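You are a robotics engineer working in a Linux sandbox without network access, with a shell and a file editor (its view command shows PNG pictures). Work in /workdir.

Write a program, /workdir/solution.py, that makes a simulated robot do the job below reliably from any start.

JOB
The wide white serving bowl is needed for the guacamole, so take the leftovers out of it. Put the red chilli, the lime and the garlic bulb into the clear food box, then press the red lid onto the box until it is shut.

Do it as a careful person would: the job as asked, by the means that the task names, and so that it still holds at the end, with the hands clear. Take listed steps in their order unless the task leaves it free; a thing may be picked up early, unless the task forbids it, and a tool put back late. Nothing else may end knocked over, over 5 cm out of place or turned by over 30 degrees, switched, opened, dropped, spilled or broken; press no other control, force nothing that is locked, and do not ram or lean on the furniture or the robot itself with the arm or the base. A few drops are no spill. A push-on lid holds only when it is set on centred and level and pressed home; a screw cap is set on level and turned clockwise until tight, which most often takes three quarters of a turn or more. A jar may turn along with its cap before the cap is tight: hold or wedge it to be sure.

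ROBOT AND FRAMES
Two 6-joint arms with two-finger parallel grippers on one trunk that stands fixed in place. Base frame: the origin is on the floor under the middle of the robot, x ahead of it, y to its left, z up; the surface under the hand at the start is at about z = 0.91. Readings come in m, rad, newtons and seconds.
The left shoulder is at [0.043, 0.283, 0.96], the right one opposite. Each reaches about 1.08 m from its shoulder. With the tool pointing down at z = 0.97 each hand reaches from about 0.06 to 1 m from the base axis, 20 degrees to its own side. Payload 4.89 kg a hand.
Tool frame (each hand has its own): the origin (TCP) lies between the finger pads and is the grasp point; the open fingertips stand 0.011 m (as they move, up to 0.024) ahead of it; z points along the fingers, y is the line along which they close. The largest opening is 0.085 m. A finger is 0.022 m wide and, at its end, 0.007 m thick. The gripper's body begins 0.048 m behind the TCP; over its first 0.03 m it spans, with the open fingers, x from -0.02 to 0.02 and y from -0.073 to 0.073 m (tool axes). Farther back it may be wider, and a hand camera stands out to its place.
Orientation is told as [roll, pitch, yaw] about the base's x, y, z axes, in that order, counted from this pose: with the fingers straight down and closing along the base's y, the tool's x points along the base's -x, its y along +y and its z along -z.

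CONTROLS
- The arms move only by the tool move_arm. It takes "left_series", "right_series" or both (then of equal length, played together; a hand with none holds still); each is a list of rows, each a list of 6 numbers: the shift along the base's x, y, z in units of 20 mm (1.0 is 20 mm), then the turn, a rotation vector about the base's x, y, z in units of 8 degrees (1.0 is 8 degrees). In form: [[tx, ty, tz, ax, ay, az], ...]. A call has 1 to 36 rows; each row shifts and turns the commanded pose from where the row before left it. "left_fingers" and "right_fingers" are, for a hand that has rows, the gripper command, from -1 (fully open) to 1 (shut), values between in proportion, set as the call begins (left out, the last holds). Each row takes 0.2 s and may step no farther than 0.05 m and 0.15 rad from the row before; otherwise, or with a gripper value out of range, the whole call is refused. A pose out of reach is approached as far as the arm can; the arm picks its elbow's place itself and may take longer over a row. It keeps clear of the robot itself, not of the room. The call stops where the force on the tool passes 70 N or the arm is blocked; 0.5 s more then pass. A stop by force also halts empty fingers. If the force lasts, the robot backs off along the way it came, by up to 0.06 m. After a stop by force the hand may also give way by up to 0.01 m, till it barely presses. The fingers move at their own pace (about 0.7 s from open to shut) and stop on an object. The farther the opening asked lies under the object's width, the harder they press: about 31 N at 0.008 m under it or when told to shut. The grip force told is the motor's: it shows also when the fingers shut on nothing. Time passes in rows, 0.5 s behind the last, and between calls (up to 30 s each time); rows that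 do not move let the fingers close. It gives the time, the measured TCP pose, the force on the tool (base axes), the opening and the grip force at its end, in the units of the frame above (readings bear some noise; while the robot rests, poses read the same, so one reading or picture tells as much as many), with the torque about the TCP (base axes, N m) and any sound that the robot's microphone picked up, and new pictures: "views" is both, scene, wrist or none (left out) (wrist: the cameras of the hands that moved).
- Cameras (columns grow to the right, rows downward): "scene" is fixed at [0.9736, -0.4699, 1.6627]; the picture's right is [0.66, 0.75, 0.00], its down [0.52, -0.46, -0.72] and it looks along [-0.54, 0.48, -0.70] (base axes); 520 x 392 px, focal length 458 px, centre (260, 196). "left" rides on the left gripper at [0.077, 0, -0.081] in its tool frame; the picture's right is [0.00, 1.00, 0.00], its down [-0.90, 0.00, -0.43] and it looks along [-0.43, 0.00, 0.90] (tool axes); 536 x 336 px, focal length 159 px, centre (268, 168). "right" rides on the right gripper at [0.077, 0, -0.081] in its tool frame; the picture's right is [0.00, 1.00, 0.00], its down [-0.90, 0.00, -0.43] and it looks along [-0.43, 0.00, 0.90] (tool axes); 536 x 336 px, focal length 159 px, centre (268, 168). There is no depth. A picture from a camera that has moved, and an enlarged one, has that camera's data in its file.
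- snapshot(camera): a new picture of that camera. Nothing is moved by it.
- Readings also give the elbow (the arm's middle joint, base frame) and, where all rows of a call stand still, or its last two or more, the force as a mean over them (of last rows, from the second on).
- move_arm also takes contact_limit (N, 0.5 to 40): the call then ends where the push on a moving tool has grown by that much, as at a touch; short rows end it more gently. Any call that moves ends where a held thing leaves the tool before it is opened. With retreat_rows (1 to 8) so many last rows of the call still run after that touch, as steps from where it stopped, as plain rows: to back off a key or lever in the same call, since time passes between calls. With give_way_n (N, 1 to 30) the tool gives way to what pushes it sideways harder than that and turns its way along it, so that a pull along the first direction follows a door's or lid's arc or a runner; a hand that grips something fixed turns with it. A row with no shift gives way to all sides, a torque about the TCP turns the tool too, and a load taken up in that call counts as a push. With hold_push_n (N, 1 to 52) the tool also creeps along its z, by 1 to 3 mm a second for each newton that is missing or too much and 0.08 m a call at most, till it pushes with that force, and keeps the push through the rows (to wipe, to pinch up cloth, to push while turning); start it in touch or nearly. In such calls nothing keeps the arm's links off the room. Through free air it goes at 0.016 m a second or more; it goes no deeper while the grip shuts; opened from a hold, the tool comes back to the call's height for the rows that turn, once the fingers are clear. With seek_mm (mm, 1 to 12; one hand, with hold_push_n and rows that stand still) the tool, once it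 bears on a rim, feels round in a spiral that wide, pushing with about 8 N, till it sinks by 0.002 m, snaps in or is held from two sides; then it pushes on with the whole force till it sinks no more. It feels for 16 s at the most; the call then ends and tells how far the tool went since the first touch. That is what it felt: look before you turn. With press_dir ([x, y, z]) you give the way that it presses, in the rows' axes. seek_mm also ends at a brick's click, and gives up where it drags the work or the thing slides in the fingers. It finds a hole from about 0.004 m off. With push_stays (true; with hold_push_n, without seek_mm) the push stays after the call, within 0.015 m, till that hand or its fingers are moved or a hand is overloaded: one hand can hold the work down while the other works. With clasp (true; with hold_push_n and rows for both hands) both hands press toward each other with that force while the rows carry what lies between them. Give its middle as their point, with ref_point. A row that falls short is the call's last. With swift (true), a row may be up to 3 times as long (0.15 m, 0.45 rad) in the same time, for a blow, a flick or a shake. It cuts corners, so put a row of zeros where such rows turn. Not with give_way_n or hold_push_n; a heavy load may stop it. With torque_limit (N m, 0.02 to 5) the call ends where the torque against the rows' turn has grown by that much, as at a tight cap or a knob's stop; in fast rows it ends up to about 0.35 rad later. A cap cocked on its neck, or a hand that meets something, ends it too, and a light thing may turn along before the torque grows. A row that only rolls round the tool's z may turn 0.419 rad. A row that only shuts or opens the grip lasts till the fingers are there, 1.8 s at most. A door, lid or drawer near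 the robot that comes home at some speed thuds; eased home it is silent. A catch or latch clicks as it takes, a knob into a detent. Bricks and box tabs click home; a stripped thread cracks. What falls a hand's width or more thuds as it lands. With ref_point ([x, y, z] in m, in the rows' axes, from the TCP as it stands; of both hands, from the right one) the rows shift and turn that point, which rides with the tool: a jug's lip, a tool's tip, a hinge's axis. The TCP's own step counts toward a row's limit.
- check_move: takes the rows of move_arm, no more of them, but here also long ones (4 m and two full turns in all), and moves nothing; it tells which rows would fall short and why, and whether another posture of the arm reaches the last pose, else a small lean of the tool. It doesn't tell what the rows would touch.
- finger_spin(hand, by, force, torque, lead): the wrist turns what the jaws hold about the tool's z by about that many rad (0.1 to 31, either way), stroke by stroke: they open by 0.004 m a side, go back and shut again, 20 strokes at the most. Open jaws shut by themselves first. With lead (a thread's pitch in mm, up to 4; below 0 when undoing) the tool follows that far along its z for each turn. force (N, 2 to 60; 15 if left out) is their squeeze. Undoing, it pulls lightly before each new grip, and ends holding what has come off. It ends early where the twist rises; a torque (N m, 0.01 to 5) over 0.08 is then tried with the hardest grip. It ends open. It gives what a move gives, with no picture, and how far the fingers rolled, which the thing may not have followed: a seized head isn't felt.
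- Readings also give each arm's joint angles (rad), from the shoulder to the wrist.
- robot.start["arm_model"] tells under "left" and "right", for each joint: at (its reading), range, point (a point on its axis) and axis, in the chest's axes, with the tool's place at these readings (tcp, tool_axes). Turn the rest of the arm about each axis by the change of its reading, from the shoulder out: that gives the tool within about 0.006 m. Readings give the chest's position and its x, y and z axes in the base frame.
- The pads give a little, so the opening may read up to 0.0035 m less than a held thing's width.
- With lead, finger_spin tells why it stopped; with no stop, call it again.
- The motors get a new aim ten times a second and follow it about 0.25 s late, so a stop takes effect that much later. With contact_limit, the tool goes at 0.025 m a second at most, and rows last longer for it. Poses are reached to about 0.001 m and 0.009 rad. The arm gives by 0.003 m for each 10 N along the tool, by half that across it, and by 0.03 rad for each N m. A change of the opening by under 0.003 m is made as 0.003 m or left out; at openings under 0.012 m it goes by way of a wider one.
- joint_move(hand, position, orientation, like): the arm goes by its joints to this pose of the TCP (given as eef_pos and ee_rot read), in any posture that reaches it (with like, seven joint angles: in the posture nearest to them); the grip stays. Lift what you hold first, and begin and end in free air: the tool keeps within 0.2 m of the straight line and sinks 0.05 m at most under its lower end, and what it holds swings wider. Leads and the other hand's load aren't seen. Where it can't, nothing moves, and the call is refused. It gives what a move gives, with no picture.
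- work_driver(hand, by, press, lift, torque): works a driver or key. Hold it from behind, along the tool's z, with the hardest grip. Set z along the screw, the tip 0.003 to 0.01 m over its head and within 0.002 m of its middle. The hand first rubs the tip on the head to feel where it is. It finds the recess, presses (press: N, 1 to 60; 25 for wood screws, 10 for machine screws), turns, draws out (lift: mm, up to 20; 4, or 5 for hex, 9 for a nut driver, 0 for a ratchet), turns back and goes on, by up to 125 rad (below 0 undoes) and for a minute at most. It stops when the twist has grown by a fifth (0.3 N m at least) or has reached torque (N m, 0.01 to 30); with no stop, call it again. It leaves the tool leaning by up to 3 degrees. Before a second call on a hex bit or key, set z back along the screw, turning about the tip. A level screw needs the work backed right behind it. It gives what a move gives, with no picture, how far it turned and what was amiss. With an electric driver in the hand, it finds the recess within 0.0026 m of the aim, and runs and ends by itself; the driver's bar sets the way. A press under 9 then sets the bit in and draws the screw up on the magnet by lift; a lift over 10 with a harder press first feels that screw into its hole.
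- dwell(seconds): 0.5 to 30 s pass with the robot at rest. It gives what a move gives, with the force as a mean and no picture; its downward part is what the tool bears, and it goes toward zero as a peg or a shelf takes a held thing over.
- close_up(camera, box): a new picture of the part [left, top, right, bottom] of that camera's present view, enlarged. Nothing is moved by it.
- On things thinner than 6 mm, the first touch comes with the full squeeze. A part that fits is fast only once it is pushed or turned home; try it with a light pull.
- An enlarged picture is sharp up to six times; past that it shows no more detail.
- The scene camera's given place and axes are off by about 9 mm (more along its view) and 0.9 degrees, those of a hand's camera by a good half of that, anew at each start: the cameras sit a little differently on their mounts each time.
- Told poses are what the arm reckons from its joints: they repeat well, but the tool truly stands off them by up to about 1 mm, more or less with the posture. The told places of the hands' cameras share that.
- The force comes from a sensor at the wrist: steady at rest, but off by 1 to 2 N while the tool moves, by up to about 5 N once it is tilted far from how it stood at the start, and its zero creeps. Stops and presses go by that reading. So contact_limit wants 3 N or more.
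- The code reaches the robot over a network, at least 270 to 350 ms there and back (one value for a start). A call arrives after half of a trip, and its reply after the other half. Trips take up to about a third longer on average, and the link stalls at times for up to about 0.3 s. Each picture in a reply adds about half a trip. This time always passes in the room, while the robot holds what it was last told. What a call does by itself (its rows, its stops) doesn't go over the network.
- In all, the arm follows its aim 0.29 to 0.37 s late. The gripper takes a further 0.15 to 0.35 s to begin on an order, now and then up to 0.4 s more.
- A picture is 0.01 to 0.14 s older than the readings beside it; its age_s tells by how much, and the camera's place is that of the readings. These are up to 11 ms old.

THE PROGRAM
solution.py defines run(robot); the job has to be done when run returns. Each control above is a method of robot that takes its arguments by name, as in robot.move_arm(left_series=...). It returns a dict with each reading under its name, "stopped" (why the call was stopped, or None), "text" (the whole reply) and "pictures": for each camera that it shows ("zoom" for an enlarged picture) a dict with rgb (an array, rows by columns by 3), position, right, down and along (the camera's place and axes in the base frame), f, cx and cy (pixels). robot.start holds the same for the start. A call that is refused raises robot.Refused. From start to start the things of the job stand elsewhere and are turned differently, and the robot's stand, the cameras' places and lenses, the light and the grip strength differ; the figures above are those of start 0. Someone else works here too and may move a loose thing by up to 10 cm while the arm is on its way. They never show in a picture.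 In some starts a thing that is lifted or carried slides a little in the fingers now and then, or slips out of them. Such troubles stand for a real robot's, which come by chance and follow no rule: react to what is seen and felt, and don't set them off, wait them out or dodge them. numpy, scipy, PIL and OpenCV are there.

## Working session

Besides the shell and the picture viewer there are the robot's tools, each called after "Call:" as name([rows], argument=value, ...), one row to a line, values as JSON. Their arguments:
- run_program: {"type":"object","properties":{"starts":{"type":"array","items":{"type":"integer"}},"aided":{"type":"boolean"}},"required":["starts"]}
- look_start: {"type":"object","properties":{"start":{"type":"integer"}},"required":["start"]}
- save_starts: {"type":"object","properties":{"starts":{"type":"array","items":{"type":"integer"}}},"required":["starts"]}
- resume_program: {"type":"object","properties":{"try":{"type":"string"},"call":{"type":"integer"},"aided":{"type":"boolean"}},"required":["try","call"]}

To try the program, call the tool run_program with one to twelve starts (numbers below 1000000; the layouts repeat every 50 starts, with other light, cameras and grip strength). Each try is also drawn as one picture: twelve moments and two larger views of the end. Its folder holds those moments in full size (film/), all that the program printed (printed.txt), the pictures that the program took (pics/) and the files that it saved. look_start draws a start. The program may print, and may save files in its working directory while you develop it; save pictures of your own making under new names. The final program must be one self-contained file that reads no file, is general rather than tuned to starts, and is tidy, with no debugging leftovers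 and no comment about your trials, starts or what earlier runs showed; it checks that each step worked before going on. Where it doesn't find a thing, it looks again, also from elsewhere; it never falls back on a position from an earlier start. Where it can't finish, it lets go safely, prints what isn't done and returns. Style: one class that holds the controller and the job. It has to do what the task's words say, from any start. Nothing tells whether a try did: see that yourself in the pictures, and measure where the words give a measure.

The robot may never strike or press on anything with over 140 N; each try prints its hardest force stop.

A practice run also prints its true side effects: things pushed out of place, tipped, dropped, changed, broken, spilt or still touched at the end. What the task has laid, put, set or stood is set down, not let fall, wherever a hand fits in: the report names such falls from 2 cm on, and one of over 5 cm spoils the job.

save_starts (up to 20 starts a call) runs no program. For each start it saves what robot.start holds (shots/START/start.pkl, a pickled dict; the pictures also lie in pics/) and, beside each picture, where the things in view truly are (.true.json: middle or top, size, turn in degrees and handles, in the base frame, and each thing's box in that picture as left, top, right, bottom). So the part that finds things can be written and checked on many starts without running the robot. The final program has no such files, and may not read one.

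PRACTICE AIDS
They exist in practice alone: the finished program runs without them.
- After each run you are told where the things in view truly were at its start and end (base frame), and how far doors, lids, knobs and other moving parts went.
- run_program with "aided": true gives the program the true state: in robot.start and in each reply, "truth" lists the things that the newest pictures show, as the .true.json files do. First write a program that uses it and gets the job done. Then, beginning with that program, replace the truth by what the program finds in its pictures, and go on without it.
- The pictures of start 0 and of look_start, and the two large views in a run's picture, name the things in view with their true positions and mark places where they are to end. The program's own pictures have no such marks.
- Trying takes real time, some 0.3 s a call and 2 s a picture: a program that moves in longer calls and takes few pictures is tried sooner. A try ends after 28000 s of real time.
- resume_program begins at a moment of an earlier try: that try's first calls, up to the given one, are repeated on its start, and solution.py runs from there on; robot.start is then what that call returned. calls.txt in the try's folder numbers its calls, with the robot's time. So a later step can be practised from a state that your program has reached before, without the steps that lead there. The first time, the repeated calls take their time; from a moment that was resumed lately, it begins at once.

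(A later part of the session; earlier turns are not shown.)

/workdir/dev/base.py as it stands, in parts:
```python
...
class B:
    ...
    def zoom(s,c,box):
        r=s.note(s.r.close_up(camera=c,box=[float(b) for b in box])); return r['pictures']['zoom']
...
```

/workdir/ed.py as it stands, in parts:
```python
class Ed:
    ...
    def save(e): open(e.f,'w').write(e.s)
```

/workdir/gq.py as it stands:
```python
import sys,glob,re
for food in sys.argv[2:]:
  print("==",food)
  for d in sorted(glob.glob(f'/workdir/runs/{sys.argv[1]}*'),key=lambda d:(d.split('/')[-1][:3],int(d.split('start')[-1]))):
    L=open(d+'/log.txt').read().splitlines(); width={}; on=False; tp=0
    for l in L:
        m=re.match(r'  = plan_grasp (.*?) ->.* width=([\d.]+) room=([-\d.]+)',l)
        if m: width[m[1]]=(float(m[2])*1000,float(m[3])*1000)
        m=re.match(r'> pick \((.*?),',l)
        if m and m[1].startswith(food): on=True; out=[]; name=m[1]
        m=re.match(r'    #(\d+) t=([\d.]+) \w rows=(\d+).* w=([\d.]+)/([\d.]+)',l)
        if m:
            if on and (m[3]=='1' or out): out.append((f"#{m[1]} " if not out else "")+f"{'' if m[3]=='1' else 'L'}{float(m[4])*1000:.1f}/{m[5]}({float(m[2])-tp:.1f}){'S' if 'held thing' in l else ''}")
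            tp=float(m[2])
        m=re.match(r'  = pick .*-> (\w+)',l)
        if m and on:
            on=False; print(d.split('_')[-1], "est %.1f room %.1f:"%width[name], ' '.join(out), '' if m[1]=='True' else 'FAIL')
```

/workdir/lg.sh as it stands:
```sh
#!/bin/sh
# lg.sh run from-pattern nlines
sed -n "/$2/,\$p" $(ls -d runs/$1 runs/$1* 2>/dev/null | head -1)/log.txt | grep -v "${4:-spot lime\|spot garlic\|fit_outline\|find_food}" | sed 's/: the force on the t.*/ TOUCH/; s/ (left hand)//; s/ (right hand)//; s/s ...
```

```bash
cd /workdir && python3 gq.py 060 garlic lime | cut -c1-200; for s in 0 16 21 12 19; do echo == $s; grep -B3 "held thing" runs/060_start$s/log.txt | grep "#\|TRUE lid\|TRUE garlic" | cut -c1-190; done
```

```text
== garlic
start0 est 52.0 room 6.0: #18 58.3/0.1(1.8) 58.3/0.1(1.2) 55.3/14.7(1.6) L55.3/14.5(2.8) 
start0 est 52.0 room 6.2: #97 58.3/0.0(1.6) 58.3/0.0(1.2) 54.7/14.1(1.8) L52.7/9.8(2.7) 
start0 est 52.0 room 17.0: #118 58.0/0.0(1.5) 58.0/0.1(1.2) 51.1/2.0(1.6) 51.1/2.5(1.2) 51.1/16.5(1.6) L51.1/16.3(2.8) 
start1 est 52.0 room 6.4: #18 58.3/0.1(1.6) 58.3/0.0(1.2) 55.1/21.9(2.2) L55.1/21.3(2.7) 
start1 est 52.0 room 4.6: #97 58.3/0.0(1.6) 58.3/0.2(1.2) 54.8/20.0(1.5) L54.8/20.0(2.7) 
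start3 est 52.0 room 6.1: #17 58.5/0.1(1.5) 58.5/0.0(1.1) 54.9/18.7(1.4) L54.9/18.8(2.6) 
start3 est 52.0 room 5.5: #101 58.0/0.1(1.5) 58.0/0.1(1.1) 54.9/18.6(1.7) L54.9/18.5(2.7) 
start4 est 52.0 room 5.3: #18 58.3/0.0(1.6) 58.3/0.0(1.2) 55.4/24.9(2.0) L55.4/25.4(2.8) 
start4 est 52.0 room 5.2: #97 58.0/0.0(1.6) 58.0/0.0(1.2) 55.1/24.8(1.6) L55.1/25.2(2.8) 
start12 est 52.0 room 6.2: #17 58.4/0.0(1.5) 58.4/0.0(1.2) 54.0/17.6(1.5) L52.4/10.4(2.7) 
start12 est 52.0 room 5.3: #134 57.6/0.0(1.5) 57.6/0.1(1.1) 50.4/2.2(1.4) 50.4/1.7(1.1) 50.4/18.1(2.2) L44.4/0.2(2.0)S 76.4/0.1(1.7) L76.4/0.1(1.5) FAIL
start12 est 52.0 room 6.9: #149 58.4/0.0(1.5) 58.4/0.2(1.2) 51.6/4.2(2.3) 51.6/4.6(1.2) 51.6/20.9(1.9) L51.6/20.8(2.8) 
start13 est 52.0 room 5.2: #17 58.5/0.1(1.7) 58.5/0.1(1.1) 54.9/19.1(1.5) L54.9/19.2(2.7) 
start13 est 52.0 room 5.4: #97 57.6/0.1(1.7) 57.6/0.1(1.1) 55.5/23.7(2.2) L55.5/23.9(2.7) 
start16 est 52.0 room 6.3: #18 58.5/0.1(1.5) 58.5/0.1(1.2) 54.2/9.5(1.6) 54.2/10.0(1.1) L52.3/5.9(2.7) 
start16 est 52.0 room 5.0: #98 57.7/0.1(1.6) 57.7/0.0(1.1) 55.8/12.2(1.5) L55.8/12.1(2.8) 
start16 est 52.0 room 6.1: #119 58.9/0.0(1.7) 58.9/0.1(1.1) 54.2/9.7(1.6) 54.2/9.0(1.1) 54.2/19.3(1.4) L54.2/19.1(2.7) 
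start17 est 52.0 room 5.5: #18 58.3/0.1(1.6) 58.3/0.0(1.2) 54.7/11.8(1.8) L54.7/12.1(2.8) 
start17 est 52.0 room 6.8: #113 58.0/0.0(1.6) 58.0/0.0(1.2) 54.0/9.9(1.6) 54.0/10.6(1.1) L54.0/9.9(2.9) 
start18 est 52.0 room 6.7: #18 58.5/0.1(1.9) 58.5/0.1(1.1) 54.3/12.0(1.6) L54.3/11.7(2.8) 
start18 est 52.0 room 6.7: #97 58.5/0.1(1.6) 58.5/0.0(1.1) 55.5/14.9(1.6) L55.5/14.7(2.8) 
start19 est 52.0 room 6.2: #18 58.5/0.0(1.5) 58.5/0.0(1.2) 54.7/12.4(1.4) L54.7/12.3(2.8) 
start19 est 52.0 room 4.9:  FAIL
start19 est 52.0 room 9.0: #35 58.5/0.0(1.6) 58.5/0.0(1.2) 50.9/1.7(1.6) 50.9/1.1(1.2) 44.8/0.1(1.6) 44.8/0.1(1.2) 44.5/5.0(1.8) 44.5/5.0(1.2) L41.4/0.0(1.4)S 76.4/0.1(1.6) L76.4/0.2(2.2) FAIL
start19 est 52.0 room 7.1: #133 57.8/0.0(1.8) 57.8/0.1(1.2) 49.8/0.0(1.6) 49.8/0.1(1.2) 48.6/4.9(1.9) 48.6/4.5(1.2) 48.6/20.1(2.0) L48.6/20.8(2.8) 
start21 est 52.0 room 6.3: #18 58.4/0.2(1.5) 58.4/0.2(1.3) 54.7/13.2(2.2) L54.1/11.2(3.0) 
start21 est 52.0 room 6.1: #105 57.9/0.1(1.6) 57.9/0.0(1.2) 55.2/13.4(2.1) L54.1/12.6(2.8) 
start21 est 52.0 room 8.1: #125 57.9/0.3(1.5) 57.9/0.4(1.3) 54.4/12.5(1.5) L54.4/12.4(2.8) 
start40 est 52.0 room 6.3: #18 58.3/0.0(1.5) 58.3/0.2(1.1) 54.8/14.6(1.5) L54.8/14.2(2.7) 
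start40 est 52.0 room 5.2: #97 58.1/0.0(1.5) 58.1/0.1(1.1) 55.2/18.1(1.5) L55.2/18.3(2.7) 
== lime
start0 est 48.5 room 9.3: #65 50.4/0.2(1.6) 50.4/0.0(1.1) 46.4/12.0(1.6) L46.4/12.3(2.8) 
start1 est 48.0 room 5.7: #65 49.9/0.0(1.5) 49.9/0.2(1.2) 44.7/14.9(2.3) L44.7/14.7(2.8) 
start3 est 48.5 room 5.7: #67 51.2/0.1(1.9) 51.2/0.1(1.2) 45.2/14.2(2.1) L45.2/13.8(2.7) 
start4 est 48.0 room 5.1: #65 49.7/0.1(1.7) 49.7/0.1(1.2) 44.3/13.0(2.2) L44.3/12.4(2.7) 
start12 est 48.5 room 10.0: #40 50.4/0.1(1.5) 50.4/0.1(1.1) 46.4/18.7(2.2) L46.4/18.5(2.7) 
start12 est 48.5 room 4.7: #55 50.8/0.1(1.5) 50.8/0.1(1.2) 46.0/20.0(1.7) L46.0/20.2(2.7) 
start12 est 48.5 room 7.3: #102 50.4/0.0(1.8) 50.4/0.1(1.1) 45.2/15.7(2.2) L45.2/15.1(2.8) 
start13 est 48.0 room 5.4: #65 50.1/0.1(1.5) 50.1/0.1(1.2) 44.4/14.3(1.5) L44.4/13.7(2.7) 
start16 est 48.4 room 5.2: #66 50.3/0.1(1.6) 50.3/0.1(1.1) 46.8/11.6(1.5) L46.8/11.0(2.8) 
start17 est 48.5 room 4.5: #81 50.8/0.1(1.6) 50.8/0.1(1.2) 46.1/11.2(1.6) L46.1/11.4(2.8) 
start18 est 48.0 room 7.2: #65 50.1/0.0(1.6) 50.1/0.0(1.2) 45.6/11.6(1.6) L45.6/11.6(2.8) 
start19 est 48.0 room 7.9: #101 49.8/0.0(1.8) 49.8/0.1(1.2) 45.2/11.9(2.3) L45.2/11.6(2.8) 
start21 est 48.4 room 6.8: #70 50.9/0.4(1.6) 50.9/0.2(1.2) 45.6/13.2(2.3) L45.6/12.4(2.7) 
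start40 est 48.5 room 6.2: #65 50.8/0.0(1.7) 50.8/0.1(1.1) 46.4/14.7(2.2) L46.4/14.8(2.6) 
== 0
      TRUE garlic bulb ([0.762, -0.077, 0.933], -12.0, 120)
    #101 t=230.6 l rows=10 [0.6977, -0.0638, 1.0798] [0.0, 0.0, 0.611] w=0.0491/0.0 F=[0.7, 0.5, -0.1] stopped in row 10 (left hand): the held thing lee 
== 16
      TRUE garlic bulb ([0.631, 0.011, 0.937], 89.0, 8)
    #102 t=220.3 l rows=16 [0.617, -0.0101, 1.0813] [0.043, 0.002, -0.616] w=0.0495/0.0 F=[-1.0, -0.2, -0.4] stopped in row 12 (left hand): the held thing lee 
      TRUE garlic bulb ([0.6, -0.05, 0.943], 112.0, 14)
    #130 t=279.4 l rows=7 [0.5977, -0.059, 1.035] [-0.242, 0.141, 1.965] w=0.0452/0.1 F=[0.0, 0.8, 0.4] stopped in row 7 (left hand): the held thing lefe 
== 21
> place () #108
      TRUE garlic bulb ([0.779, -0.013, 0.94], 82.0, 23)
    #109 t=288.7 l rows=30 [0.7709, -0.018, 1.0806] [0.168, -0.133, -1.424] w=0.048/0.0 F=[-0.6, -0.6, -0.2] stopped in row 19 (left hand): the held thing lee ['heard: thud']
> lay_lid (0) #151
      TRUE lid ([0.788, -0.272, 0.957], -141.0, 119)
    #152 t=394.1 r rows=18 [0.7205, -0.1658, 1.0234] [0.004, 0.005, 0.398] w=0.0/18.7 F=[0.0, -0.3, 1.2] stopped in row 14 (right hand): the held thing le 
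== 12
    #137 t=306.0 l rows=1 [0.7503, 0.2219, 0.955] [0.0, 0.002, -0.145] w=0.0504/1.7 F=[-0.3, 0.3, 0.1]  
    #138 t=308.2 l rows=1 [0.7499, 0.2218, 0.9552] [-0.001, -0.005, -0.145] w=0.0504/18.1 F=[-0.7, 0.0, 0.7]  
      TRUE garlic bulb ([0.722, 0.21, 0.939], 153.0, 127)
    #139 t=310.2 l rows=9 [0.7495, 0.2215, 1.021] [0.0, 0.0, -0.145] w=0.0444/0.2 F=[-0.5, -0.1, -0.4] stopped in row 7 (left hand): the held thing lefe 
> lay_lid (0) #176
      TRUE lid ([0.613, -0.085, 0.954], -68.0, 41)
    #177 t=392.4 r rows=12 [0.5217, -0.0832, 1.0227] [0.003, 0.002, 1.735] w=0.0/28.2 F=[0.0, 0.1, 0.3] stopped in row 12 (right hand): the held thing le 
> lay_lid (0) #185
      TRUE lid ([0.61, -0.087, 0.951], -79.0, 46)
    #186 t=409.1 r rows=10 [0.5872, -0.0835, 1.0332] [0.4, 0.003, 1.857] w=0.0/28.6 F=[-0.6, 1.3, 0.0] stopped in row 6 (right hand): the held thing lee 
== 19
      TRUE garlic bulb ([0.66, 0.157, 0.944], 5.0, 98)
    #22 t=50.1 l rows=21 [0.6688, 0.2018, 1.0615] [0.045, -0.005, -0.541] w=0.0483/0.1 F=[0.2, -0.1, -0.2] stopped in row 9 (left hand): the held thing lefe 
    #41 t=85.1 l rows=1 [0.678, 0.1701, 0.9552] [0.002, -0.003, 1.052] w=0.0445/5.0 F=[0.0, 0.0, 0.2]  
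    #42 t=86.3 l rows=1 [0.6779, 0.1701, 0.9552] [0.002, -0.003, 1.052] w=0.0445/5.0 F=[0.2, 0.1, 0.2]  
      TRUE garlic bulb ([0.674, 0.152, 0.944], 32.0, 95)
    #43 t=87.7 l rows=9 [0.6779, 0.1702, 0.9887] [0.0, -0.004, 1.052] w=0.0414/0.0 F=[-0.5, -0.3, -0.8] stopped in row 4 (left hand): the held thing lefe 
> lay_lid (0) #162
      TRUE lid ([0.698, -0.21, 0.918], -89.0, 0)
    #163 t=341.8 r rows=16 [0.6434, -0.2088, 1.0226] [-0.002, -0.004, 1.576] w=0.0/17.4 F=[0.0, -0.2, -0.8] stopped in row 4 (right hand): the held thing lee 
> lay_lid (0) #171
      TRUE lid ([0.676, -0.186, 0.918], -107.0, 0)
    #172 t=358.6 r rows=16 [0.6723, -0.1465, 1.0235] [-0.002, -0.005, 0.939] w=0.0/17.6 F=[-0.2, 0.0, -0.3] stopped in row 9 (right hand): the held thing lee 
```

View /workdir/runs/060_start21/film.png

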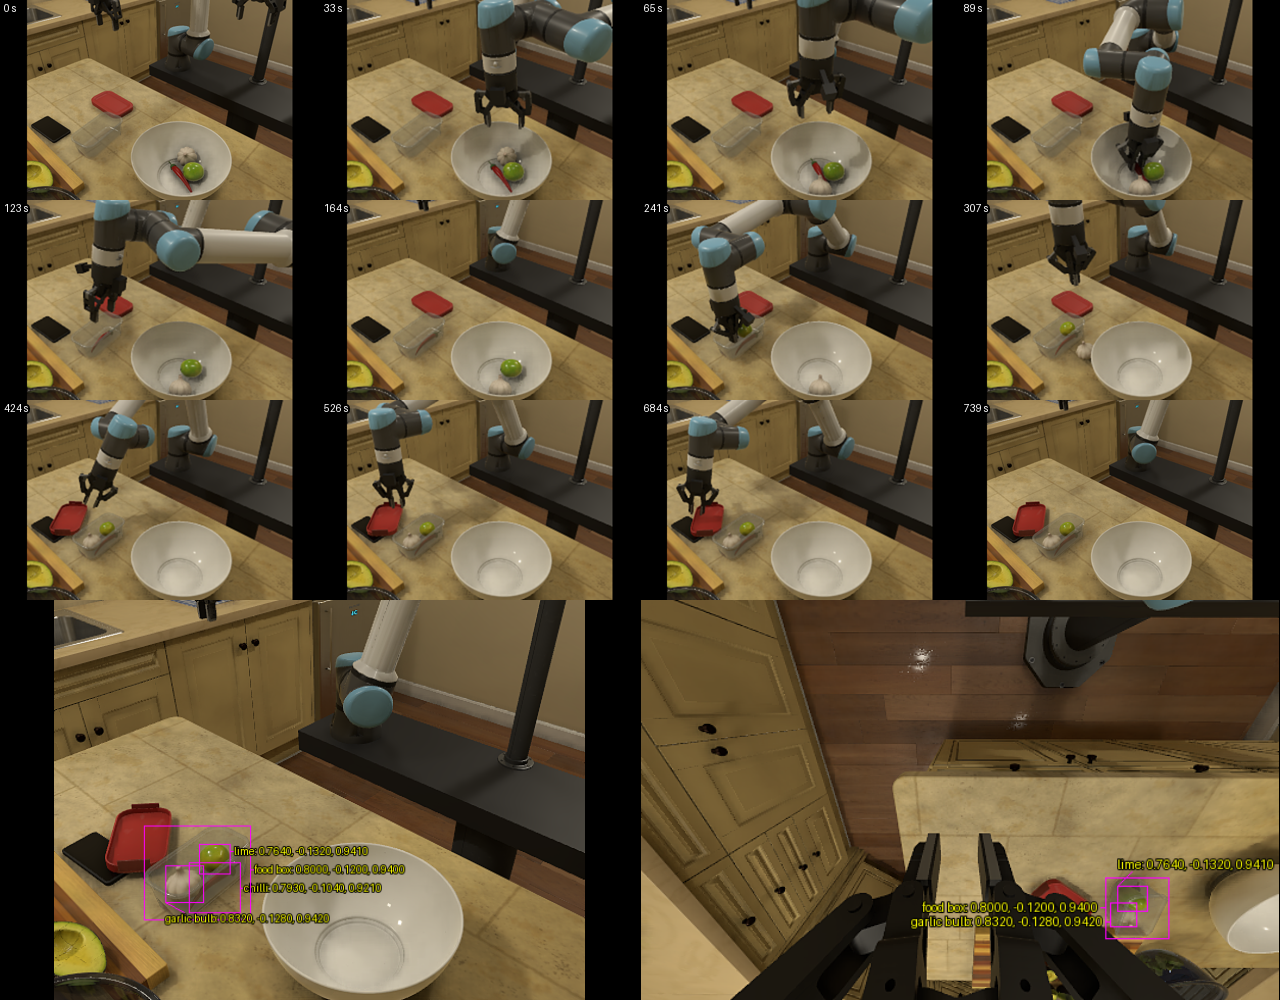

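```bash
cd /workdir && ls runs/060_start21/pics | tail -12; python3 -c "
from PIL import Image
import glob
f=sorted(glob.glob('runs/060_start21/pics/*zoom.png'))
a=[Image.open(x) for x in (f[-1],f[-4])]
g=sorted(glob.glob('runs/060_start40/pics/*zoom.png'))
a+=[Image.open(x) for x in (g[-3],g[-1])]
W=a[0].width;H=a[0].height
m=Image.new('RGB',(2*W,2*H))
for i,x in enumerate(a): m.paste(x.resize((W,H)),((i%2)*W,(i//2)*H))
m.save('v/a.png')"
```

```text
367_zoom.json
367_zoom.png
369_right.json
369_right.png
371_zoom.json
371_zoom.png
373_right.json
373_right.png
381_zoom.json
381_zoom.png
384_right.json
384_right.png
```

View /workdir/v/a.png

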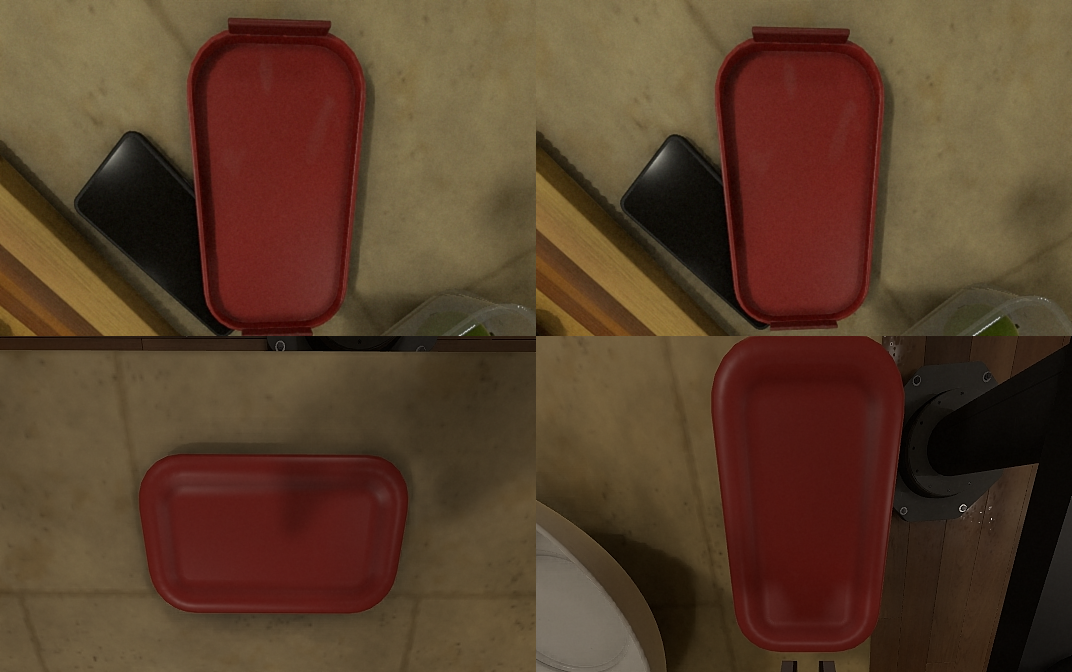

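```bash
cd /workdir && cat > hq.py <<'EOF'
import sys,glob,re,numpy as np
from scipy.spatial.transform import Rotation as R
D=np.diag([-1.,1,-1])
for d in sorted([d for r in sys.argv[1].split(',') for d in glob.glob(f'/workdir/runs/{r}*')],key=lambda d:(int(d.split('start')[-1]),d)):
    L=open(d+'/log.txt').read().splitlines(); tr={}; cur=None; seq=[]; res=[]
    def flush():
        global seq
        if len(seq)>1: res.append(cur[:2]+':'+' '.join(seq))
        seq=[]
    for l in L:
        m=re.match(r'\s+TRUE (\w+).*?\(\[(.*?)\]',l)
        if m: tr[m[1]]=np.array(eval(m[2]))
        m=re.match(r'> pick \((\w+)',l)
        if m: flush(); cur=m[1]; ref=None
        if l.startswith('> take_lid'): flush(); cur='lid'; ref=None
        if l.startswith('> tuck') or l.startswith('> nudge') or l.startswith('> press'): flush(); cur=None
        m=re.match(r'    #(\d+) t=([\d.]+) \w rows=(\d+) (\[.*?\]) (\[.*?\]) w=([\d.]+)/([\d.]+)',l)
        if m and cur in tr:
            if 'held thing' in l and float(m[7])<0.5 or ('held thing' in l and float(m[6])<0.002): seq.append(f'OUT#{m[1]}'); flush(); cur=None; continue
            if float(m[7])>3 and float(m[6])>0.005:
                A=R.from_euler('xyz',eval(m[5])).as_matrix()@D; o=(tr[cur]-np.array(eval(m[4])))@A*1000
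                if ref is None: ref=o; last=o; seq.append(f"z0={o[2]:.0f},{float(m[7]):.0f}N")
                if np.linalg.norm(o-last)>2.5: seq.append(f"#{m[1]}({o[0]-ref[0]:.0f},{o[1]-ref[1]:.0f},{o[2]-ref[2]:.0f})"); last=o
    flush()
    print(d.split('/')[-1],' | '.join(res))
EOF
python3 hq.py 038,056,060
```

```text
056_start0 ga:z0=15,14N #21(-1,-1,3) | ch:z0=14,8N #36(-0,2,2)
060_start0 ga:z0=12,14N #100(-0,1,3) OUT#101 | ga:z0=21,16N #131(0,-0,3)
038_start1 ch:z0=14,5N #34(2,2,6) | ga:z0=15,13N OUT#108
056_start1 ch:z0=11,6N OUT#36
060_start1 
038_start2 ch:z0=14,4N #34(1,2,4)
060_start3 
060_start4 ch:z0=15,23N #36(1,1,2)
038_start5 ga:z0=15,11N #21(0,-1,3) | ch:z0=14,5N #34(1,1,4) | ga:z0=10,6N #109(2,2,4) #110(2,3,7)
038_start6 ch:z0=14,4N #34(1,2,2) | ga:z0=11,6N #102(1,-0,2) | li:z0=30,31N OUT#125
038_start7 
056_start8 
038_start9 ch:z0=14,7N #34(1,-0,3) | li:z0=30,31N OUT#125
056_start10 ch:z0=14,10N #37(1,2,-0) | ga:z0=12,12N #92(1,-3,5)
056_start11 
056_start12 ch:z0=12,13N #118(1,2,1) | li:z0=10,15N #143(2,-2,-3) | li:z0=30,35N OUT#189
060_start12 ch:z0=18,8N #73(-0,-0,3) | ga:z0=19,18N OUT#139 | li:z0=30,34N OUT#177 | li:z0=28,35N OUT#186
038_start13 ch:z0=15,7N OUT#34
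056_start13 ga:z0=16,18N OUT#20 | ga:z0=13,23N #134(1,1,3) | li:z0=29,40N #247(-0,1,3)
060_start13 ch:z0=13,19N #42(1,2,1)
038_start14 
038_start15 li:z0=11,6N #76(-0,-0,4)
056_start15 ga:z0=14,24N OUT#22
060_start16 ga:z0=17,10N #22(-1,-2,2) | ga:z0=12,12N OUT#102 | ga:z0=11,10N #125(-2,-1,4) OUT#130
060_start17 ga:z0=15,12N #23(2,-0,-2) | ch:z0=12,13N #37(1,2,3) | ga:z0=13,10N #126(0,1,3)
060_start18 
060_start19 ga:z0=14,12N OUT#22 | ga:z0=12,5N OUT#43 | ga:z0=9,5N #141(4,0,-1) | li:z0=29,22N OUT#163 | li:z0=29,22N OUT#172
038_start21 li:z0=29,23N OUT#143
056_start21 ch:z0=14,9N #38(1,1,2) | li:z0=29,23N OUT#240
060_start21 ga:z0=14,13N OUT#109 | li:z0=29,22N OUT#152
038_start36 ch:z0=14,4N #34(2,1,8)
038_start40 
056_start40 
060_start40 
056_start42 ch:z0=13,9N #36(0,1,4)
056_start45 ch:z0=14,13N #36(-0,2,3)
```

```bash
cd /workdir && for d in runs/060_*; do echo $(basename $d) $(grep "^  grip" $d/log.txt | tr -s ' ' | tr '\n' ' '); done; ./lg.sh 060_start19 "> take_lid" 40; ./lg.sh 060_start21 "> take_lid" 40 "spot"
```

```text
060_start0 grip [-0.0014, 0.0437, 0.0373] [ 0.33 -0.15 -0.34]
060_start1 grip [0.0009, 0.0425, 0.0371] [ 0.09 -0.09 -0.67]
060_start12 grip [-0.0002, 0.0422, 0.0378] [0.11 0.09 0.7 ]
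060_start13 grip [0.0027, 0.0428, 0.0369] [ 1.7986e+02 -3.4000e-01 3.0000e-02]
060_start16 grip [-0.0031, 0.0425, 0.0372] [ 1.7988e+02 -6.0000e-02 3.6000e-01]
060_start17 grip [0.0006, 0.0454, 0.0333] [-0.07 -0. -2.27]
060_start18 grip [-0.0, 0.0449, 0.0366] [-1.7994e+02 1.0000e-01 7.5000e-01]
060_start19 grip [0.0012, 0.0435, 0.0383] [-0.29 0.06 0.15]
060_start21
060_start3 grip [0.0003, 0.0434, 0.0368] [ 0.18 0. -1.16]
060_start4 grip [0.0005, 0.0402, 0.044] [179.33 -1.04 -4.08]
060_start40 grip [0.0009, 0.0416, 0.0369] [ 0.15 -0.37 0.17]
> take_lid ({cost=1.6985 hand=right side=1 grip={position=[0.0, 0.0432, 0.0374] axes=R(h=180.0,z=[0.0, 0.0, -1.0])} end=0}) #156
#157 t=330.7 r rows=14 [0.6444, -0.2095, 1.0174] [0.002, -0.003, 1.569] w=0.0239/0.0 F=[0.5, 0.7, 0.9]  
= rough_lid  -> {position=[0.6895, -0.2056, 0.9094] axes=R(h=-90.8,z=[-0.0, 0.03, 1.0]) error=0.0008}
#159 t=332.9 r rows=1 [0.6437, -0.2088, 0.9926] [0.002, -0.004, 1.578] w=0.0239/0.0 F=[-0.1, -0.1, -0.4]  
#160 t=335.5 r rows=8 [0.644, -0.209, 0.9556] [0.0, -0.004, 1.578] w=0.0239/0.1 F=[-0.5, 0.0, 0.2]  
#161 t=338.7 r rows=11 [0.6432, -0.2091, 0.9465] [0.0, -0.004, 1.578] w=0.0239/0.1 F=[0.0, -0.2, 0.4] row 11: the force on thet 
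TRUE lid ([0.686, -0.21, 0.918], -90.0, 0)
#162 t=340.3 r rows=1 [0.6432, -0.2091, 0.947] [0.0, -0.004, 1.578] w=0.0122/21.9 F=[0.4, -0.5, 1.3]  
= take_lid  -> True
> lay_lid (0) #162
TRUE lid ([0.698, -0.21, 0.918], -89.0, 0)
#163 t=341.8 r rows=16 [0.6434, -0.2088, 1.0226] [-0.002, -0.004, 1.576] w=0.0/17.4 F=[0.0, -0.2, -0.8] row 4: the held thing lee 
= lay_lid  -> None
#164 t=343.6 r rows=4 [0.6855, -0.151, 1.0831] [0.002, -0.004, 1.578] w=0.0/17.0 F=[-0.2, -0.6, -0.7]  
= off_seat  -> (0.2528,-0.0610)
= plan_pinch  -> {cost=1.7115 hand=right side=1 grip={position=[0.0, 0.0432, 0.0374] axes=R(h=180.0,z=[0.0, 0.0, -1.0])} end=0}
> take_lid ({cost=1.7115 hand=right side=1 grip={position=[0.0, 0.0432, 0.0374] axes=R(h=180.0,z=[0.0, 0.0, -1.0])} end=0}) #165
#166 t=346.5 r rows=4 [0.6522, -0.2089, 1.017] [0.002, -0.005, 1.592] w=0.0239/0.1 F=[0.1, 0.3, -0.9]  
= rough_lid  -> {position=[0.6982, -0.2058, 0.9066] axes=R(h=-89.2,z=[-0.08, 0.02, 1.0]) error=0.0010}
#168 t=348.6 r rows=1 [0.6522, -0.2092, 0.9916] [0.004, -0.004, 1.592] w=0.0239/0.1 F=[0.1, -0.3, 0.0]  
#169 t=351.2 r rows=8 [0.6523, -0.2092, 0.9549] [0.004, -0.004, 1.592] w=0.0239/0.0 F=[-0.2, 0.4, 0.1]  
#170 t=354.2 r rows=11 [0.6521, -0.2092, 0.9464] [0.002, -0.004, 1.592] w=0.0239/0.1 F=[-0.1, 0.1, 0.6] row 11: the force on thet 
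TRUE lid ([0.695, -0.21, 0.918], -89.0, 0)
#171 t=355.8 r rows=1 [0.6522, -0.2092, 0.9468] [0.004, -0.004, 1.592] w=0.0122/21.5 F=[0.0, -0.1, 1.8]  
= take_lid  -> True
> lay_lid (0) #171
TRUE lid ([0.676, -0.186, 0.918], -107.0, 0)
#172 t=358.6 r rows=16 [0.6723, -0.1465, 1.0235] [-0.002, -0.005, 0.939] w=0.0/17.6 F=[-0.2, 0.0, -0.3] row 9: the held thing lee 
= lay_lid  -> None
#173 t=360.3 r rows=4 [0.741, -0.1267, 1.0851] [-0.002, -0.007, 0.941] w=0.0/18.2 F=[-0.9, 0.7, -0.6]  
= off_seat  -> (0.2107,-0.0610)
= plan_pinch  -> {cost=1.6284 hand=right side=1 grip={position=[0.0, 0.0432, 0.0374] axes=R(h=180.0,z=[0.0, 0.0, -1.0])} end=0}
> take_lid ({cost=1.6284 hand=right side=1 grip={position=[0.0, 0.0432, 0.0374] axes=R(h=180.0,z=[0.0, 0.0, -1.0])} end=0}) #174
#175 t=363.7 r rows=6 [0.6322, -0.1727, 1.0172] [0.003, -0.003, 1.304] w=0.0239/0.1 F=[-0.6, 0.0, -0.1]  
#177 t=365.4 r rows=1 [0.6314, -0.172, 0.9928] [0.003, -0.003, 1.304] w=0.0239/0.0 F=[0.9, 0.3, 0.0]  
#178 t=368.0 r rows=8 [0.6308, -0.1721, 0.9562] [0.004, -0.003, 1.302] w=0.0239/0.0 F=[0.1, 0.6, -0.5]  
#179 t=371.1 r rows=11 [0.631, -0.1722, 0.9463] [0.002, -0.003, 1.302] w=0.0239/0.0 F=[-0.2, 0.1, 0.8] row 11: the force on thet 
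TRUE lid ([0.672, -0.184, 0.918], -106.0, 0)
#180 t=372.7 r rows=1 [0.6311, -0.1722, 0.9467] [0.002, -0.001, 1.302] w=0.0122/22.0 F=[-0.6, -0.7, 1.6]  
= take_lid  -> True
> take_lid ({cost=1.7337 hand=right side=1 grip={position=[0.0, 0.0432, 0.0374] axes=R(h=180.0,z=[0.0, 0.0, -1.0])} end=0}) #145
#146 t=381.3 r rows=14 [0.606, -0.2609, 1.02] [0.003, 0.0, 1.578] w=0.024/0.1 F=[0.2, 0.1, 0.7]  
= fit_outline lid -> {position=[0.6478, -0.2595, 0.91] axes=R(h=90.2,z=[0.0, 0.0, 1.0]) share=0.9742 sure=True}
#148 t=383.1 r rows=1 [0.6064, -0.2605, 0.9954] [0.004, 0.0, 1.576] w=0.024/0.0 F=[0.4, 0.0, 1.0]  
#149 t=385.6 r rows=8 [0.606, -0.2611, 0.9581] [0.004, 0.0, 1.576] w=0.024/0.0 F=[-0.8, 0.1, 0.9]  
#150 t=389.1 r rows=11 [0.606, -0.2608, 0.9469] [0.002, 0.0, 1.576] w=0.024/0.1 F=[-0.8, -0.6, 0.7] row 11: the force on thet 
#151 t=390.6 r rows=1 [0.6061, -0.2609, 0.9473] [0.004, 0.0, 1.576] w=0.012/22.5 F=[-0.2, -0.3, 1.6]  
= take_lid  -> True
> lay_lid (0) #151
TRUE lid ([0.788, -0.272, 0.957], -141.0, 119)
#152 t=394.1 r rows=18 [0.7205, -0.1658, 1.0234] [0.004, 0.005, 0.398] w=0.0/18.7 F=[0.0, -0.3, 1.2] row 14: the held thing le 
= lay_lid  -> None
TRUE lid ([0.808, -0.292, 0.924], -135.0, 176)
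#153 t=395.9 r rows=4 [0.7911, -0.1844, 1.0844] [0.004, 0.007, 0.4] w=0.0/18.3 F=[-0.7, -0.2, 0.4]  
= fit_outline lid -> {position=[0.77, -0.2488, 0.91] axes=R(h=52.0,z=[0.0, 0.0, 1.0]) share=0.0122 sure=False}
= rough_lid  -> {position=[0.8062, -0.2903, 0.9253] axes=R(h=44.7,z=[-0.07, -0.03, 1.0]) error=0.0000}
= fit_outline lid -> {position=[0.7301, -0.2047, 0.9854] axes=R(h=22.8,z=[0.01, -0.0, 1.0]) share=0.0305 sure=False}
= fit_outline lid -> {position=[0.807, -0.2906, 0.9205] axes=R(h=44.5,z=[0.05, -0.1, 0.99]) share=0.7744 sure=True}
= off_seat  -> (0.2200,-0.0446)
= plan_pinch  -> {cost=1.7645 hand=right side=1 grip={position=[0.0, 0.0432, 0.0374] axes=R(h=180.0,z=[0.0, 0.0, -1.0])} end=0}
> take_lid ({cost=1.7645 hand=right side=1 grip={position=[0.0, 0.0432, 0.0374] axes=R(h=180.0,z=[0.0, 0.0, -1.0])} end=0}) #154
#155 t=399.6 r rows=6 [0.7836, -0.2714, 1.0314] [0.107, -0.026, 0.78] w=0.024/0.0 F=[0.2, -0.2, 0.2]  
THING small avocado half [1.05, -0.35, 0.95] [0.068, 0.054, 0.031] [0.935, 0.966]
= fit_outline lid -> {position=[0.8083, -0.2925, 0.91] axes=R(h=43.4,z=[0.0, 0.0, 1.0]) share=0.4740 sure=False}
= rough_lid  -> {position=[0.8085, -0.2913, 0.917] axes=R(h=44.6,z=[-0.13, 0.02, 0.99]) error=0.0005}
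= fit_outline lid -> {position=[0.808, -0.2915, 0.9115] axes=R(h=46.2,z=[-0.14, -0.03, 0.99]) share=0.8247 sure=True}
= fit_outline lid -> {position=[0.8073, -0.2915, 0.91] axes=R(h=46.8,z=[0.0, 0.0, 1.0]) share=0.4516 sure=False}
= fit_outline lid -> {position=[0.808, -0.2915, 0.9115] axes=R(h=46.2,z=[-0.14, -0.04, 0.99]) share=0.8312 sure=True}
= fit_outline lid -> {position=[0.8073, -0.2915, 0.91] axes=R(h=46.8,z=[0.0, 0.0, 1.0]) share=0.4516 sure=False}
= take_lid  -> False
#157 t=402.4 r rows=4 [0.8482, -0.2515, 1.0586] [0.007, 0.005, 0.782] w=0.024/0.0 F=[-1.0, -0.3, 0.6]  
= fit_outline lid -> {position=[0.808, -0.2897, 0.91] axes=R(h=43.8,z=[0.0, 0.0, 1.0]) share=0.5976 sure=True}
= rough_lid  -> {position=[0.8095, -0.285, 0.9378] axes=R(h=-133.3,z=[-0.26, 0.4, 0.88]) error=0.0000}
= fit_outline lid -> {position=[0.8085, -0.2908, 0.9166] axes=R(h=44.6,z=[0.24, -0.3, 0.92]) share=0.6768 sure=True}
= fit_outline lid -> {position=[0.8081, -0.2901, 0.9264] axes=R(h=-135.4,z=[-0.39, 0.34, 0.85]) share=0.7273 sure=True}
= off_seat  -> (0.2228,-0.0232)
= plan_pinch  -> {cost=2.0021 hand=right side=-1 grip={position=[0.0, -0.0432, 0.0374] axes=R(h=180.0,z=[0.0, 0.0, -1.0])} end=0}
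> take_lid ({cost=2.0021 hand=right side=-1 grip={position=[0.0, -0.0432, 0.0374] axes=R(h=180.0,z=[0.0, 0.0, -1.0])} end=0}) #158
#159 t=405.5 r rows=6 [0.7926, -0.2812, 1.0405] [-0.541, -0.043, 0.782] w=0.024/0.1 F=[-0.4, -0.8, 1.1]  
= fit_outline lid -> {position=[0.8089, -0.2944, 0.91] axes=R(h=43.0,z=[0.0, 0.0, 1.0]) share=0.4013 sure=False}
```

```bash
cd /workdir && ./lg.sh 060_start19 "> tuck (chilli" 36 "spot lime\|spot garlic\|find_food"; ./lg.sh 060_start17 "> tuck (chilli" 30 "spot lime\|spot garlic\|find_food"
```

```text
> tuck (chilli,0.0040) #69
= plan_tuck chilli -> {cost=0.9764 way=[-0.2415, 0.9704, 0.0] over=[0.6921, -0.065, 1.0145] start=[0.6921, -0.065, 0.956] end=[0.6858, -0.0398, 0.956] axes=R(h=-76.0,z=[0.05, -0.2, -0.98]) opening=0.0
= plan_tuck chilli -> {cost=0.9757 way=[0.2415, -0.9704, -0.0] over=[0.6841, -0.033, 1.0145] start=[0.6841, -0.033, 0.959] end=[0.6904, -0.0582, 0.959] axes=R(h=104.0,z=[-0.05, 0.2, -0.98]) opening=0.
#70 t=138.5 l rows=16 [0.6843, -0.033, 1.0133] [0.0, 0.207, -1.328] w=0.0296/0.1 F=[0.8, -0.3, 1.0]  
#71 t=142.3 l rows=14 [0.6844, -0.0328, 0.9573] [-0.002, 0.207, -1.328] w=0.0296/0.1 F=[0.5, -0.4, 1.6]  
#72 t=145.9 l rows=13 [0.6908, -0.0578, 0.9573] [0.0, 0.207, -1.328] w=0.0296/0.1 F=[0.8, -0.1, 1.0]  
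#73 t=147.1 l rows=1 [0.6904, -0.0557, 0.957] [0.0, 0.207, -1.328] w=0.0296/0.1 F=[1.0, -0.3, 1.2]  
#74 t=148.9 l rows=4 [0.69, -0.055, 1.0128] [0.0, 0.206, -1.328] w=0.03/0.1 F=[0.4, -0.3, 0.7]  
= tuck chilli -> True
#75 t=150.9 l rows=5 [0.704, -0.1037, 1.0653] [0.0, -0.005, -1.328] w=0.0296/0.1 F=[-1.0, 0.2, -0.4]  
= fit_outline box -> {position=[0.6899, -0.0487, 0.968] axes=R(h=13.8,z=[0.0, 0.0, 1.0]) share=0.8255 sure=True}
= fit_outline box -> {position=[0.6899, -0.0487, 0.968] axes=R(h=13.8,z=[0.0, 0.0, 1.0]) share=0.8255 sure=True}
= spot chilli -> {centre=[0.6894, -0.0486, 0.9228] axis=[-0.9727, -0.2318, -0.0088] bow=[0.2647, -0.9139, 0.0] error=0.0004}
> tuck (chilli,0.0110) #77
= plan_tuck chilli -> {cost=0.9778 way=[-0.2381, 0.9712, 0.0] over=[0.6933, -0.0646, 1.0145] start=[0.6933, -0.0646, 0.9564] end=[0.6872, -0.0396, 0.9564] axes=R(h=-76.2,z=[0.05, -0.2, -0.98]) opening
= plan_tuck chilli -> {cost=0.9766 way=[0.2381, -0.9712, -0.0] over=[0.6855, -0.0325, 1.0145] start=[0.6855, -0.0325, 0.9597] end=[0.6917, -0.058, 0.9597] axes=R(h=103.8,z=[-0.05, 0.2, -0.98]) opening
#78 t=154.9 l rows=5 [0.6859, -0.0322, 1.0132] [-0.002, 0.208, -1.328] w=0.0296/0.0 F=[0.8, -0.6, 1.3]  
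#79 t=158.6 l rows=14 [0.6856, -0.0319, 0.9579] [0.0, 0.208, -1.328] w=0.0296/0.1 F=[0.5, 0.0, 1.4]  
#80 t=162.4 l rows=14 [0.6918, -0.0574, 0.958] [0.0, 0.208, -1.328] w=0.0296/0.0 F=[1.2, 0.3, 1.3]  
#81 t=163.6 l rows=1 [0.6905, -0.0546, 0.9578] [-0.002, 0.208, -1.328] w=0.0296/0.0 F=[1.0, -0.1, 1.3]  
#82 t=165.4 l rows=4 [0.6906, -0.0549, 1.013] [0.0, 0.208, -1.328] w=0.03/0.1 F=[0.8, -0.3, 1.1]  
= tuck chilli -> True
#83 t=167.6 l rows=5 [0.7033, -0.1035, 1.0659] [0.0, -0.002, -1.328] w=0.03/0.1 F=[-0.2, 0.3, -0.1]  
= fit_outline box -> {position=[0.69, -0.049, 0.968] axes=R(h=13.8,z=[0.0, 0.0, 1.0]) share=0.8322 sure=True}
= fit_outline box -> {position=[0.69, -0.049, 0.968] axes=R(h=13.8,z=[0.0, 0.0, 1.0]) share=0.8322 sure=True}
= spot chilli -> {centre=[0.689, -0.049, 0.9228] axis=[-0.9736, -0.2278, -0.0117] bow=[0.2643, -0.8943, 0.0] error=0.0003}
> tuck (chilli,0.0110) #85
= plan_tuck chilli -> {cost=0.9759 way=[-0.2378, 0.9713, 0.0] over=[0.6929, -0.0651, 1.0145] start=[0.6929, -0.0651, 0.9559] end=[0.6868, -0.04, 0.9559] axes=R(h=-76.2,z=[0.05, -0.2, -0.98]) opening=0
= plan_tuck chilli -> {cost=0.9771 way=[0.2378, -0.9713, -0.0] over=[0.6851, -0.033, 1.0145] start=[0.6851, -0.033, 0.9597] end=[0.6913, -0.0585, 0.9597] axes=R(h=103.8,z=[-0.05, 0.2, -0.98]) opening=
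#86 t=176.1 l rows=27 [0.6937, -0.0654, 1.0134] [0.003, 0.206, 1.81] w=0.0296/0.2 F=[-1.0, -0.1, -0.9]  
#87 t=180.1 l rows=15 [0.6937, -0.0651, 0.9546] [0.003, 0.206, 1.81] w=0.0296/0.1 F=[-1.3, 0.2, -0.3]  
TRUE chilli ([0.69, -0.045, 0.923], -165.0, 31)
#88 t=183.2 l rows=13 [0.6891, -0.0491, 0.9566] [0.005, 0.206, 1.81] w=0.03/0.5 F=[-2.0, -0.4, 1.6] row 11 TOUCH
TRUE chilli ([0.69, -0.046, 0.922], -165.0, 39)
#89 t=184.4 l rows=1 [0.6899, -0.0517, 0.9559] [0.005, 0.206, 1.81] w=0.03/0.4 F=[-1.2, -0.5, 2.0]  
TRUE chilli ([0.691, -0.048, 0.921], -165.0, 60)
> tuck (chilli,0.0040) #49
= plan_tuck chilli -> {cost=1.0161 way=[-0.8997, 0.4365, 0.0] over=[0.5793, -0.0634, 1.0149] start=[0.5793, -0.0634, 0.9665] end=[0.5551, -0.0516, 0.9665] axes=R(h=154.3,z=[0.03, -0.1, -0.99]) opening
= plan_tuck chilli -> {cost=0.9273 way=[0.8997, -0.4365, -0.0] over=[0.5459, -0.0491, 1.0145] start=[0.5459, -0.0491, 0.9468] end=[0.5685, -0.0601, 0.9468] axes=R(h=154.1,z=[-0.19, 0.09, -0.98]) openi
#50 t=113.4 l rows=16 [0.5441, -0.0492, 1.0141] [0.003, 0.211, -0.454] w=0.0302/0.0 F=[0.2, -1.3, -0.7]  
#51 t=117.8 l rows=17 [0.5442, -0.049, 0.9456] [0.004, 0.211, -0.452] w=0.0302/0.1 F=[0.3, -0.5, -0.8]  
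TRUE chilli ([0.577, -0.058, 0.921], -108.0, 71)
#52 t=121.4 l rows=13 [0.5662, -0.0599, 0.9465] [0.004, 0.211, -0.452] w=0.0302/0.0 F=[0.4, -0.2, -0.6]  
#53 t=122.6 l rows=1 [0.5635, -0.0585, 0.9461] [0.004, 0.211, -0.452] w=0.0302/0.0 F=[-0.7, -0.4, -0.4]  
#54 t=124.6 l rows=5 [0.5638, -0.0582, 1.0133] [0.004, 0.211, -0.452] w=0.0302/0.1 F=[0.8, -0.6, -1.4]  
= tuck chilli -> True
#55 t=126.6 l rows=5 [0.6127, -0.0739, 1.0667] [0.004, 0.0, -0.454] w=0.0302/0.0 F=[0.6, -0.2, -1.0]  
= fit_outline box -> {position=[0.5636, -0.0481, 0.968] axes=R(h=64.0,z=[0.0, 0.0, 1.0]) share=0.9408 sure=True}
= spot chilli -> {centre=[0.5749, -0.0595, 0.9228] axis=[-0.3322, -0.9432, -0.0099] bow=[0.926, -0.2694, 0.0] error=0.0003}
> tuck (chilli,0.0110) #57
= plan_tuck chilli -> {cost=0.9111 way=[0.899, -0.4378, -0.0] over=[0.551, -0.0479, 1.015] start=[0.551, -0.0479, 0.94] end=[0.5653, -0.0548, 0.94] axes=R(h=154.0,z=[0.0, 0.0, -1.0]) opening=0.0300}
#58 t=130.0 l rows=5 [0.5487, -0.0477, 1.0142] [0.004, 0.0, -0.454] w=0.0302/0.1 F=[0.2, -0.2, -0.8]  
#59 t=134.8 l rows=19 [0.5488, -0.0477, 0.94] [0.004, 0.0, -0.454] w=0.0302/0.0 F=[0.6, 0.0, -0.7]  
TRUE chilli ([0.578, -0.058, 0.921], -109.0, 71)
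#60 t=137.4 l rows=8 [0.5633, -0.0552, 0.9398] [0.004, 0.0, -0.454] w=0.0302/0.1 F=[-0.1, 0.0, -1.3]  
#61 t=138.6 l rows=1 [0.5604, -0.0536, 0.9403] [0.004, 0.0, -0.454] w=0.0302/0.1 F=[1.0, -0.3, -1.2]  
#62 t=140.8 l rows=6 [0.5602, -0.0534, 1.0148] [0.004, 0.0, -0.454] w=0.0302/0.2 F=[1.1, 0.0, -1.7]  
= tuck chilli -> True
#63 t=142.8 l rows=5 [0.6126, -0.0733, 1.0662] [0.004, 0.0, -0.454] w=0.0302/0.0 F=[0.6, 0.5, -1.4]  
= fit_outline box -> {position=[0.5636, -0.048, 0.968] axes=R(h=64.0,z=[0.0, 0.0, 1.0]) share=0.9408 sure=True}
= spot chilli -> {centre=[0.5749, -0.0604, 0.9226] axis=[-0.3513, -0.9363, -0.0032] bow=[0.9277, -0.2829, 0.0] error=0.0003}
> tuck (chilli,0.0110) #65
= plan_tuck chilli -> {cost=0.9110 way=[0.8991, -0.4378, -0.0] over=[0.5511, -0.0488, 1.015] start=[0.5511, -0.0488, 0.94] end=[0.565, -0.0556, 0.94] axes=R(h=154.0,z=[0.0, 0.0, -1.0]) opening=0.0300}
#66 t=146.2 l rows=5 [0.5486, -0.0487, 1.0149] [0.004, 0.0, -0.454] w=0.0302/0.0 F=[0.6, -0.3, -0.9]  
#67 t=151.0 l rows=19 [0.5488, -0.0488, 0.9404] [0.004, 0.0, -0.454] w=0.0302/0.1 F=[0.8, 0.4, 0.2]  
#68 t=153.6 l rows=8 [0.5623, -0.0552, 0.9409] [0.004, 0.0, -0.454] w=0.0302/0.1 F=[0.9, 0.2, -1.3]  
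```

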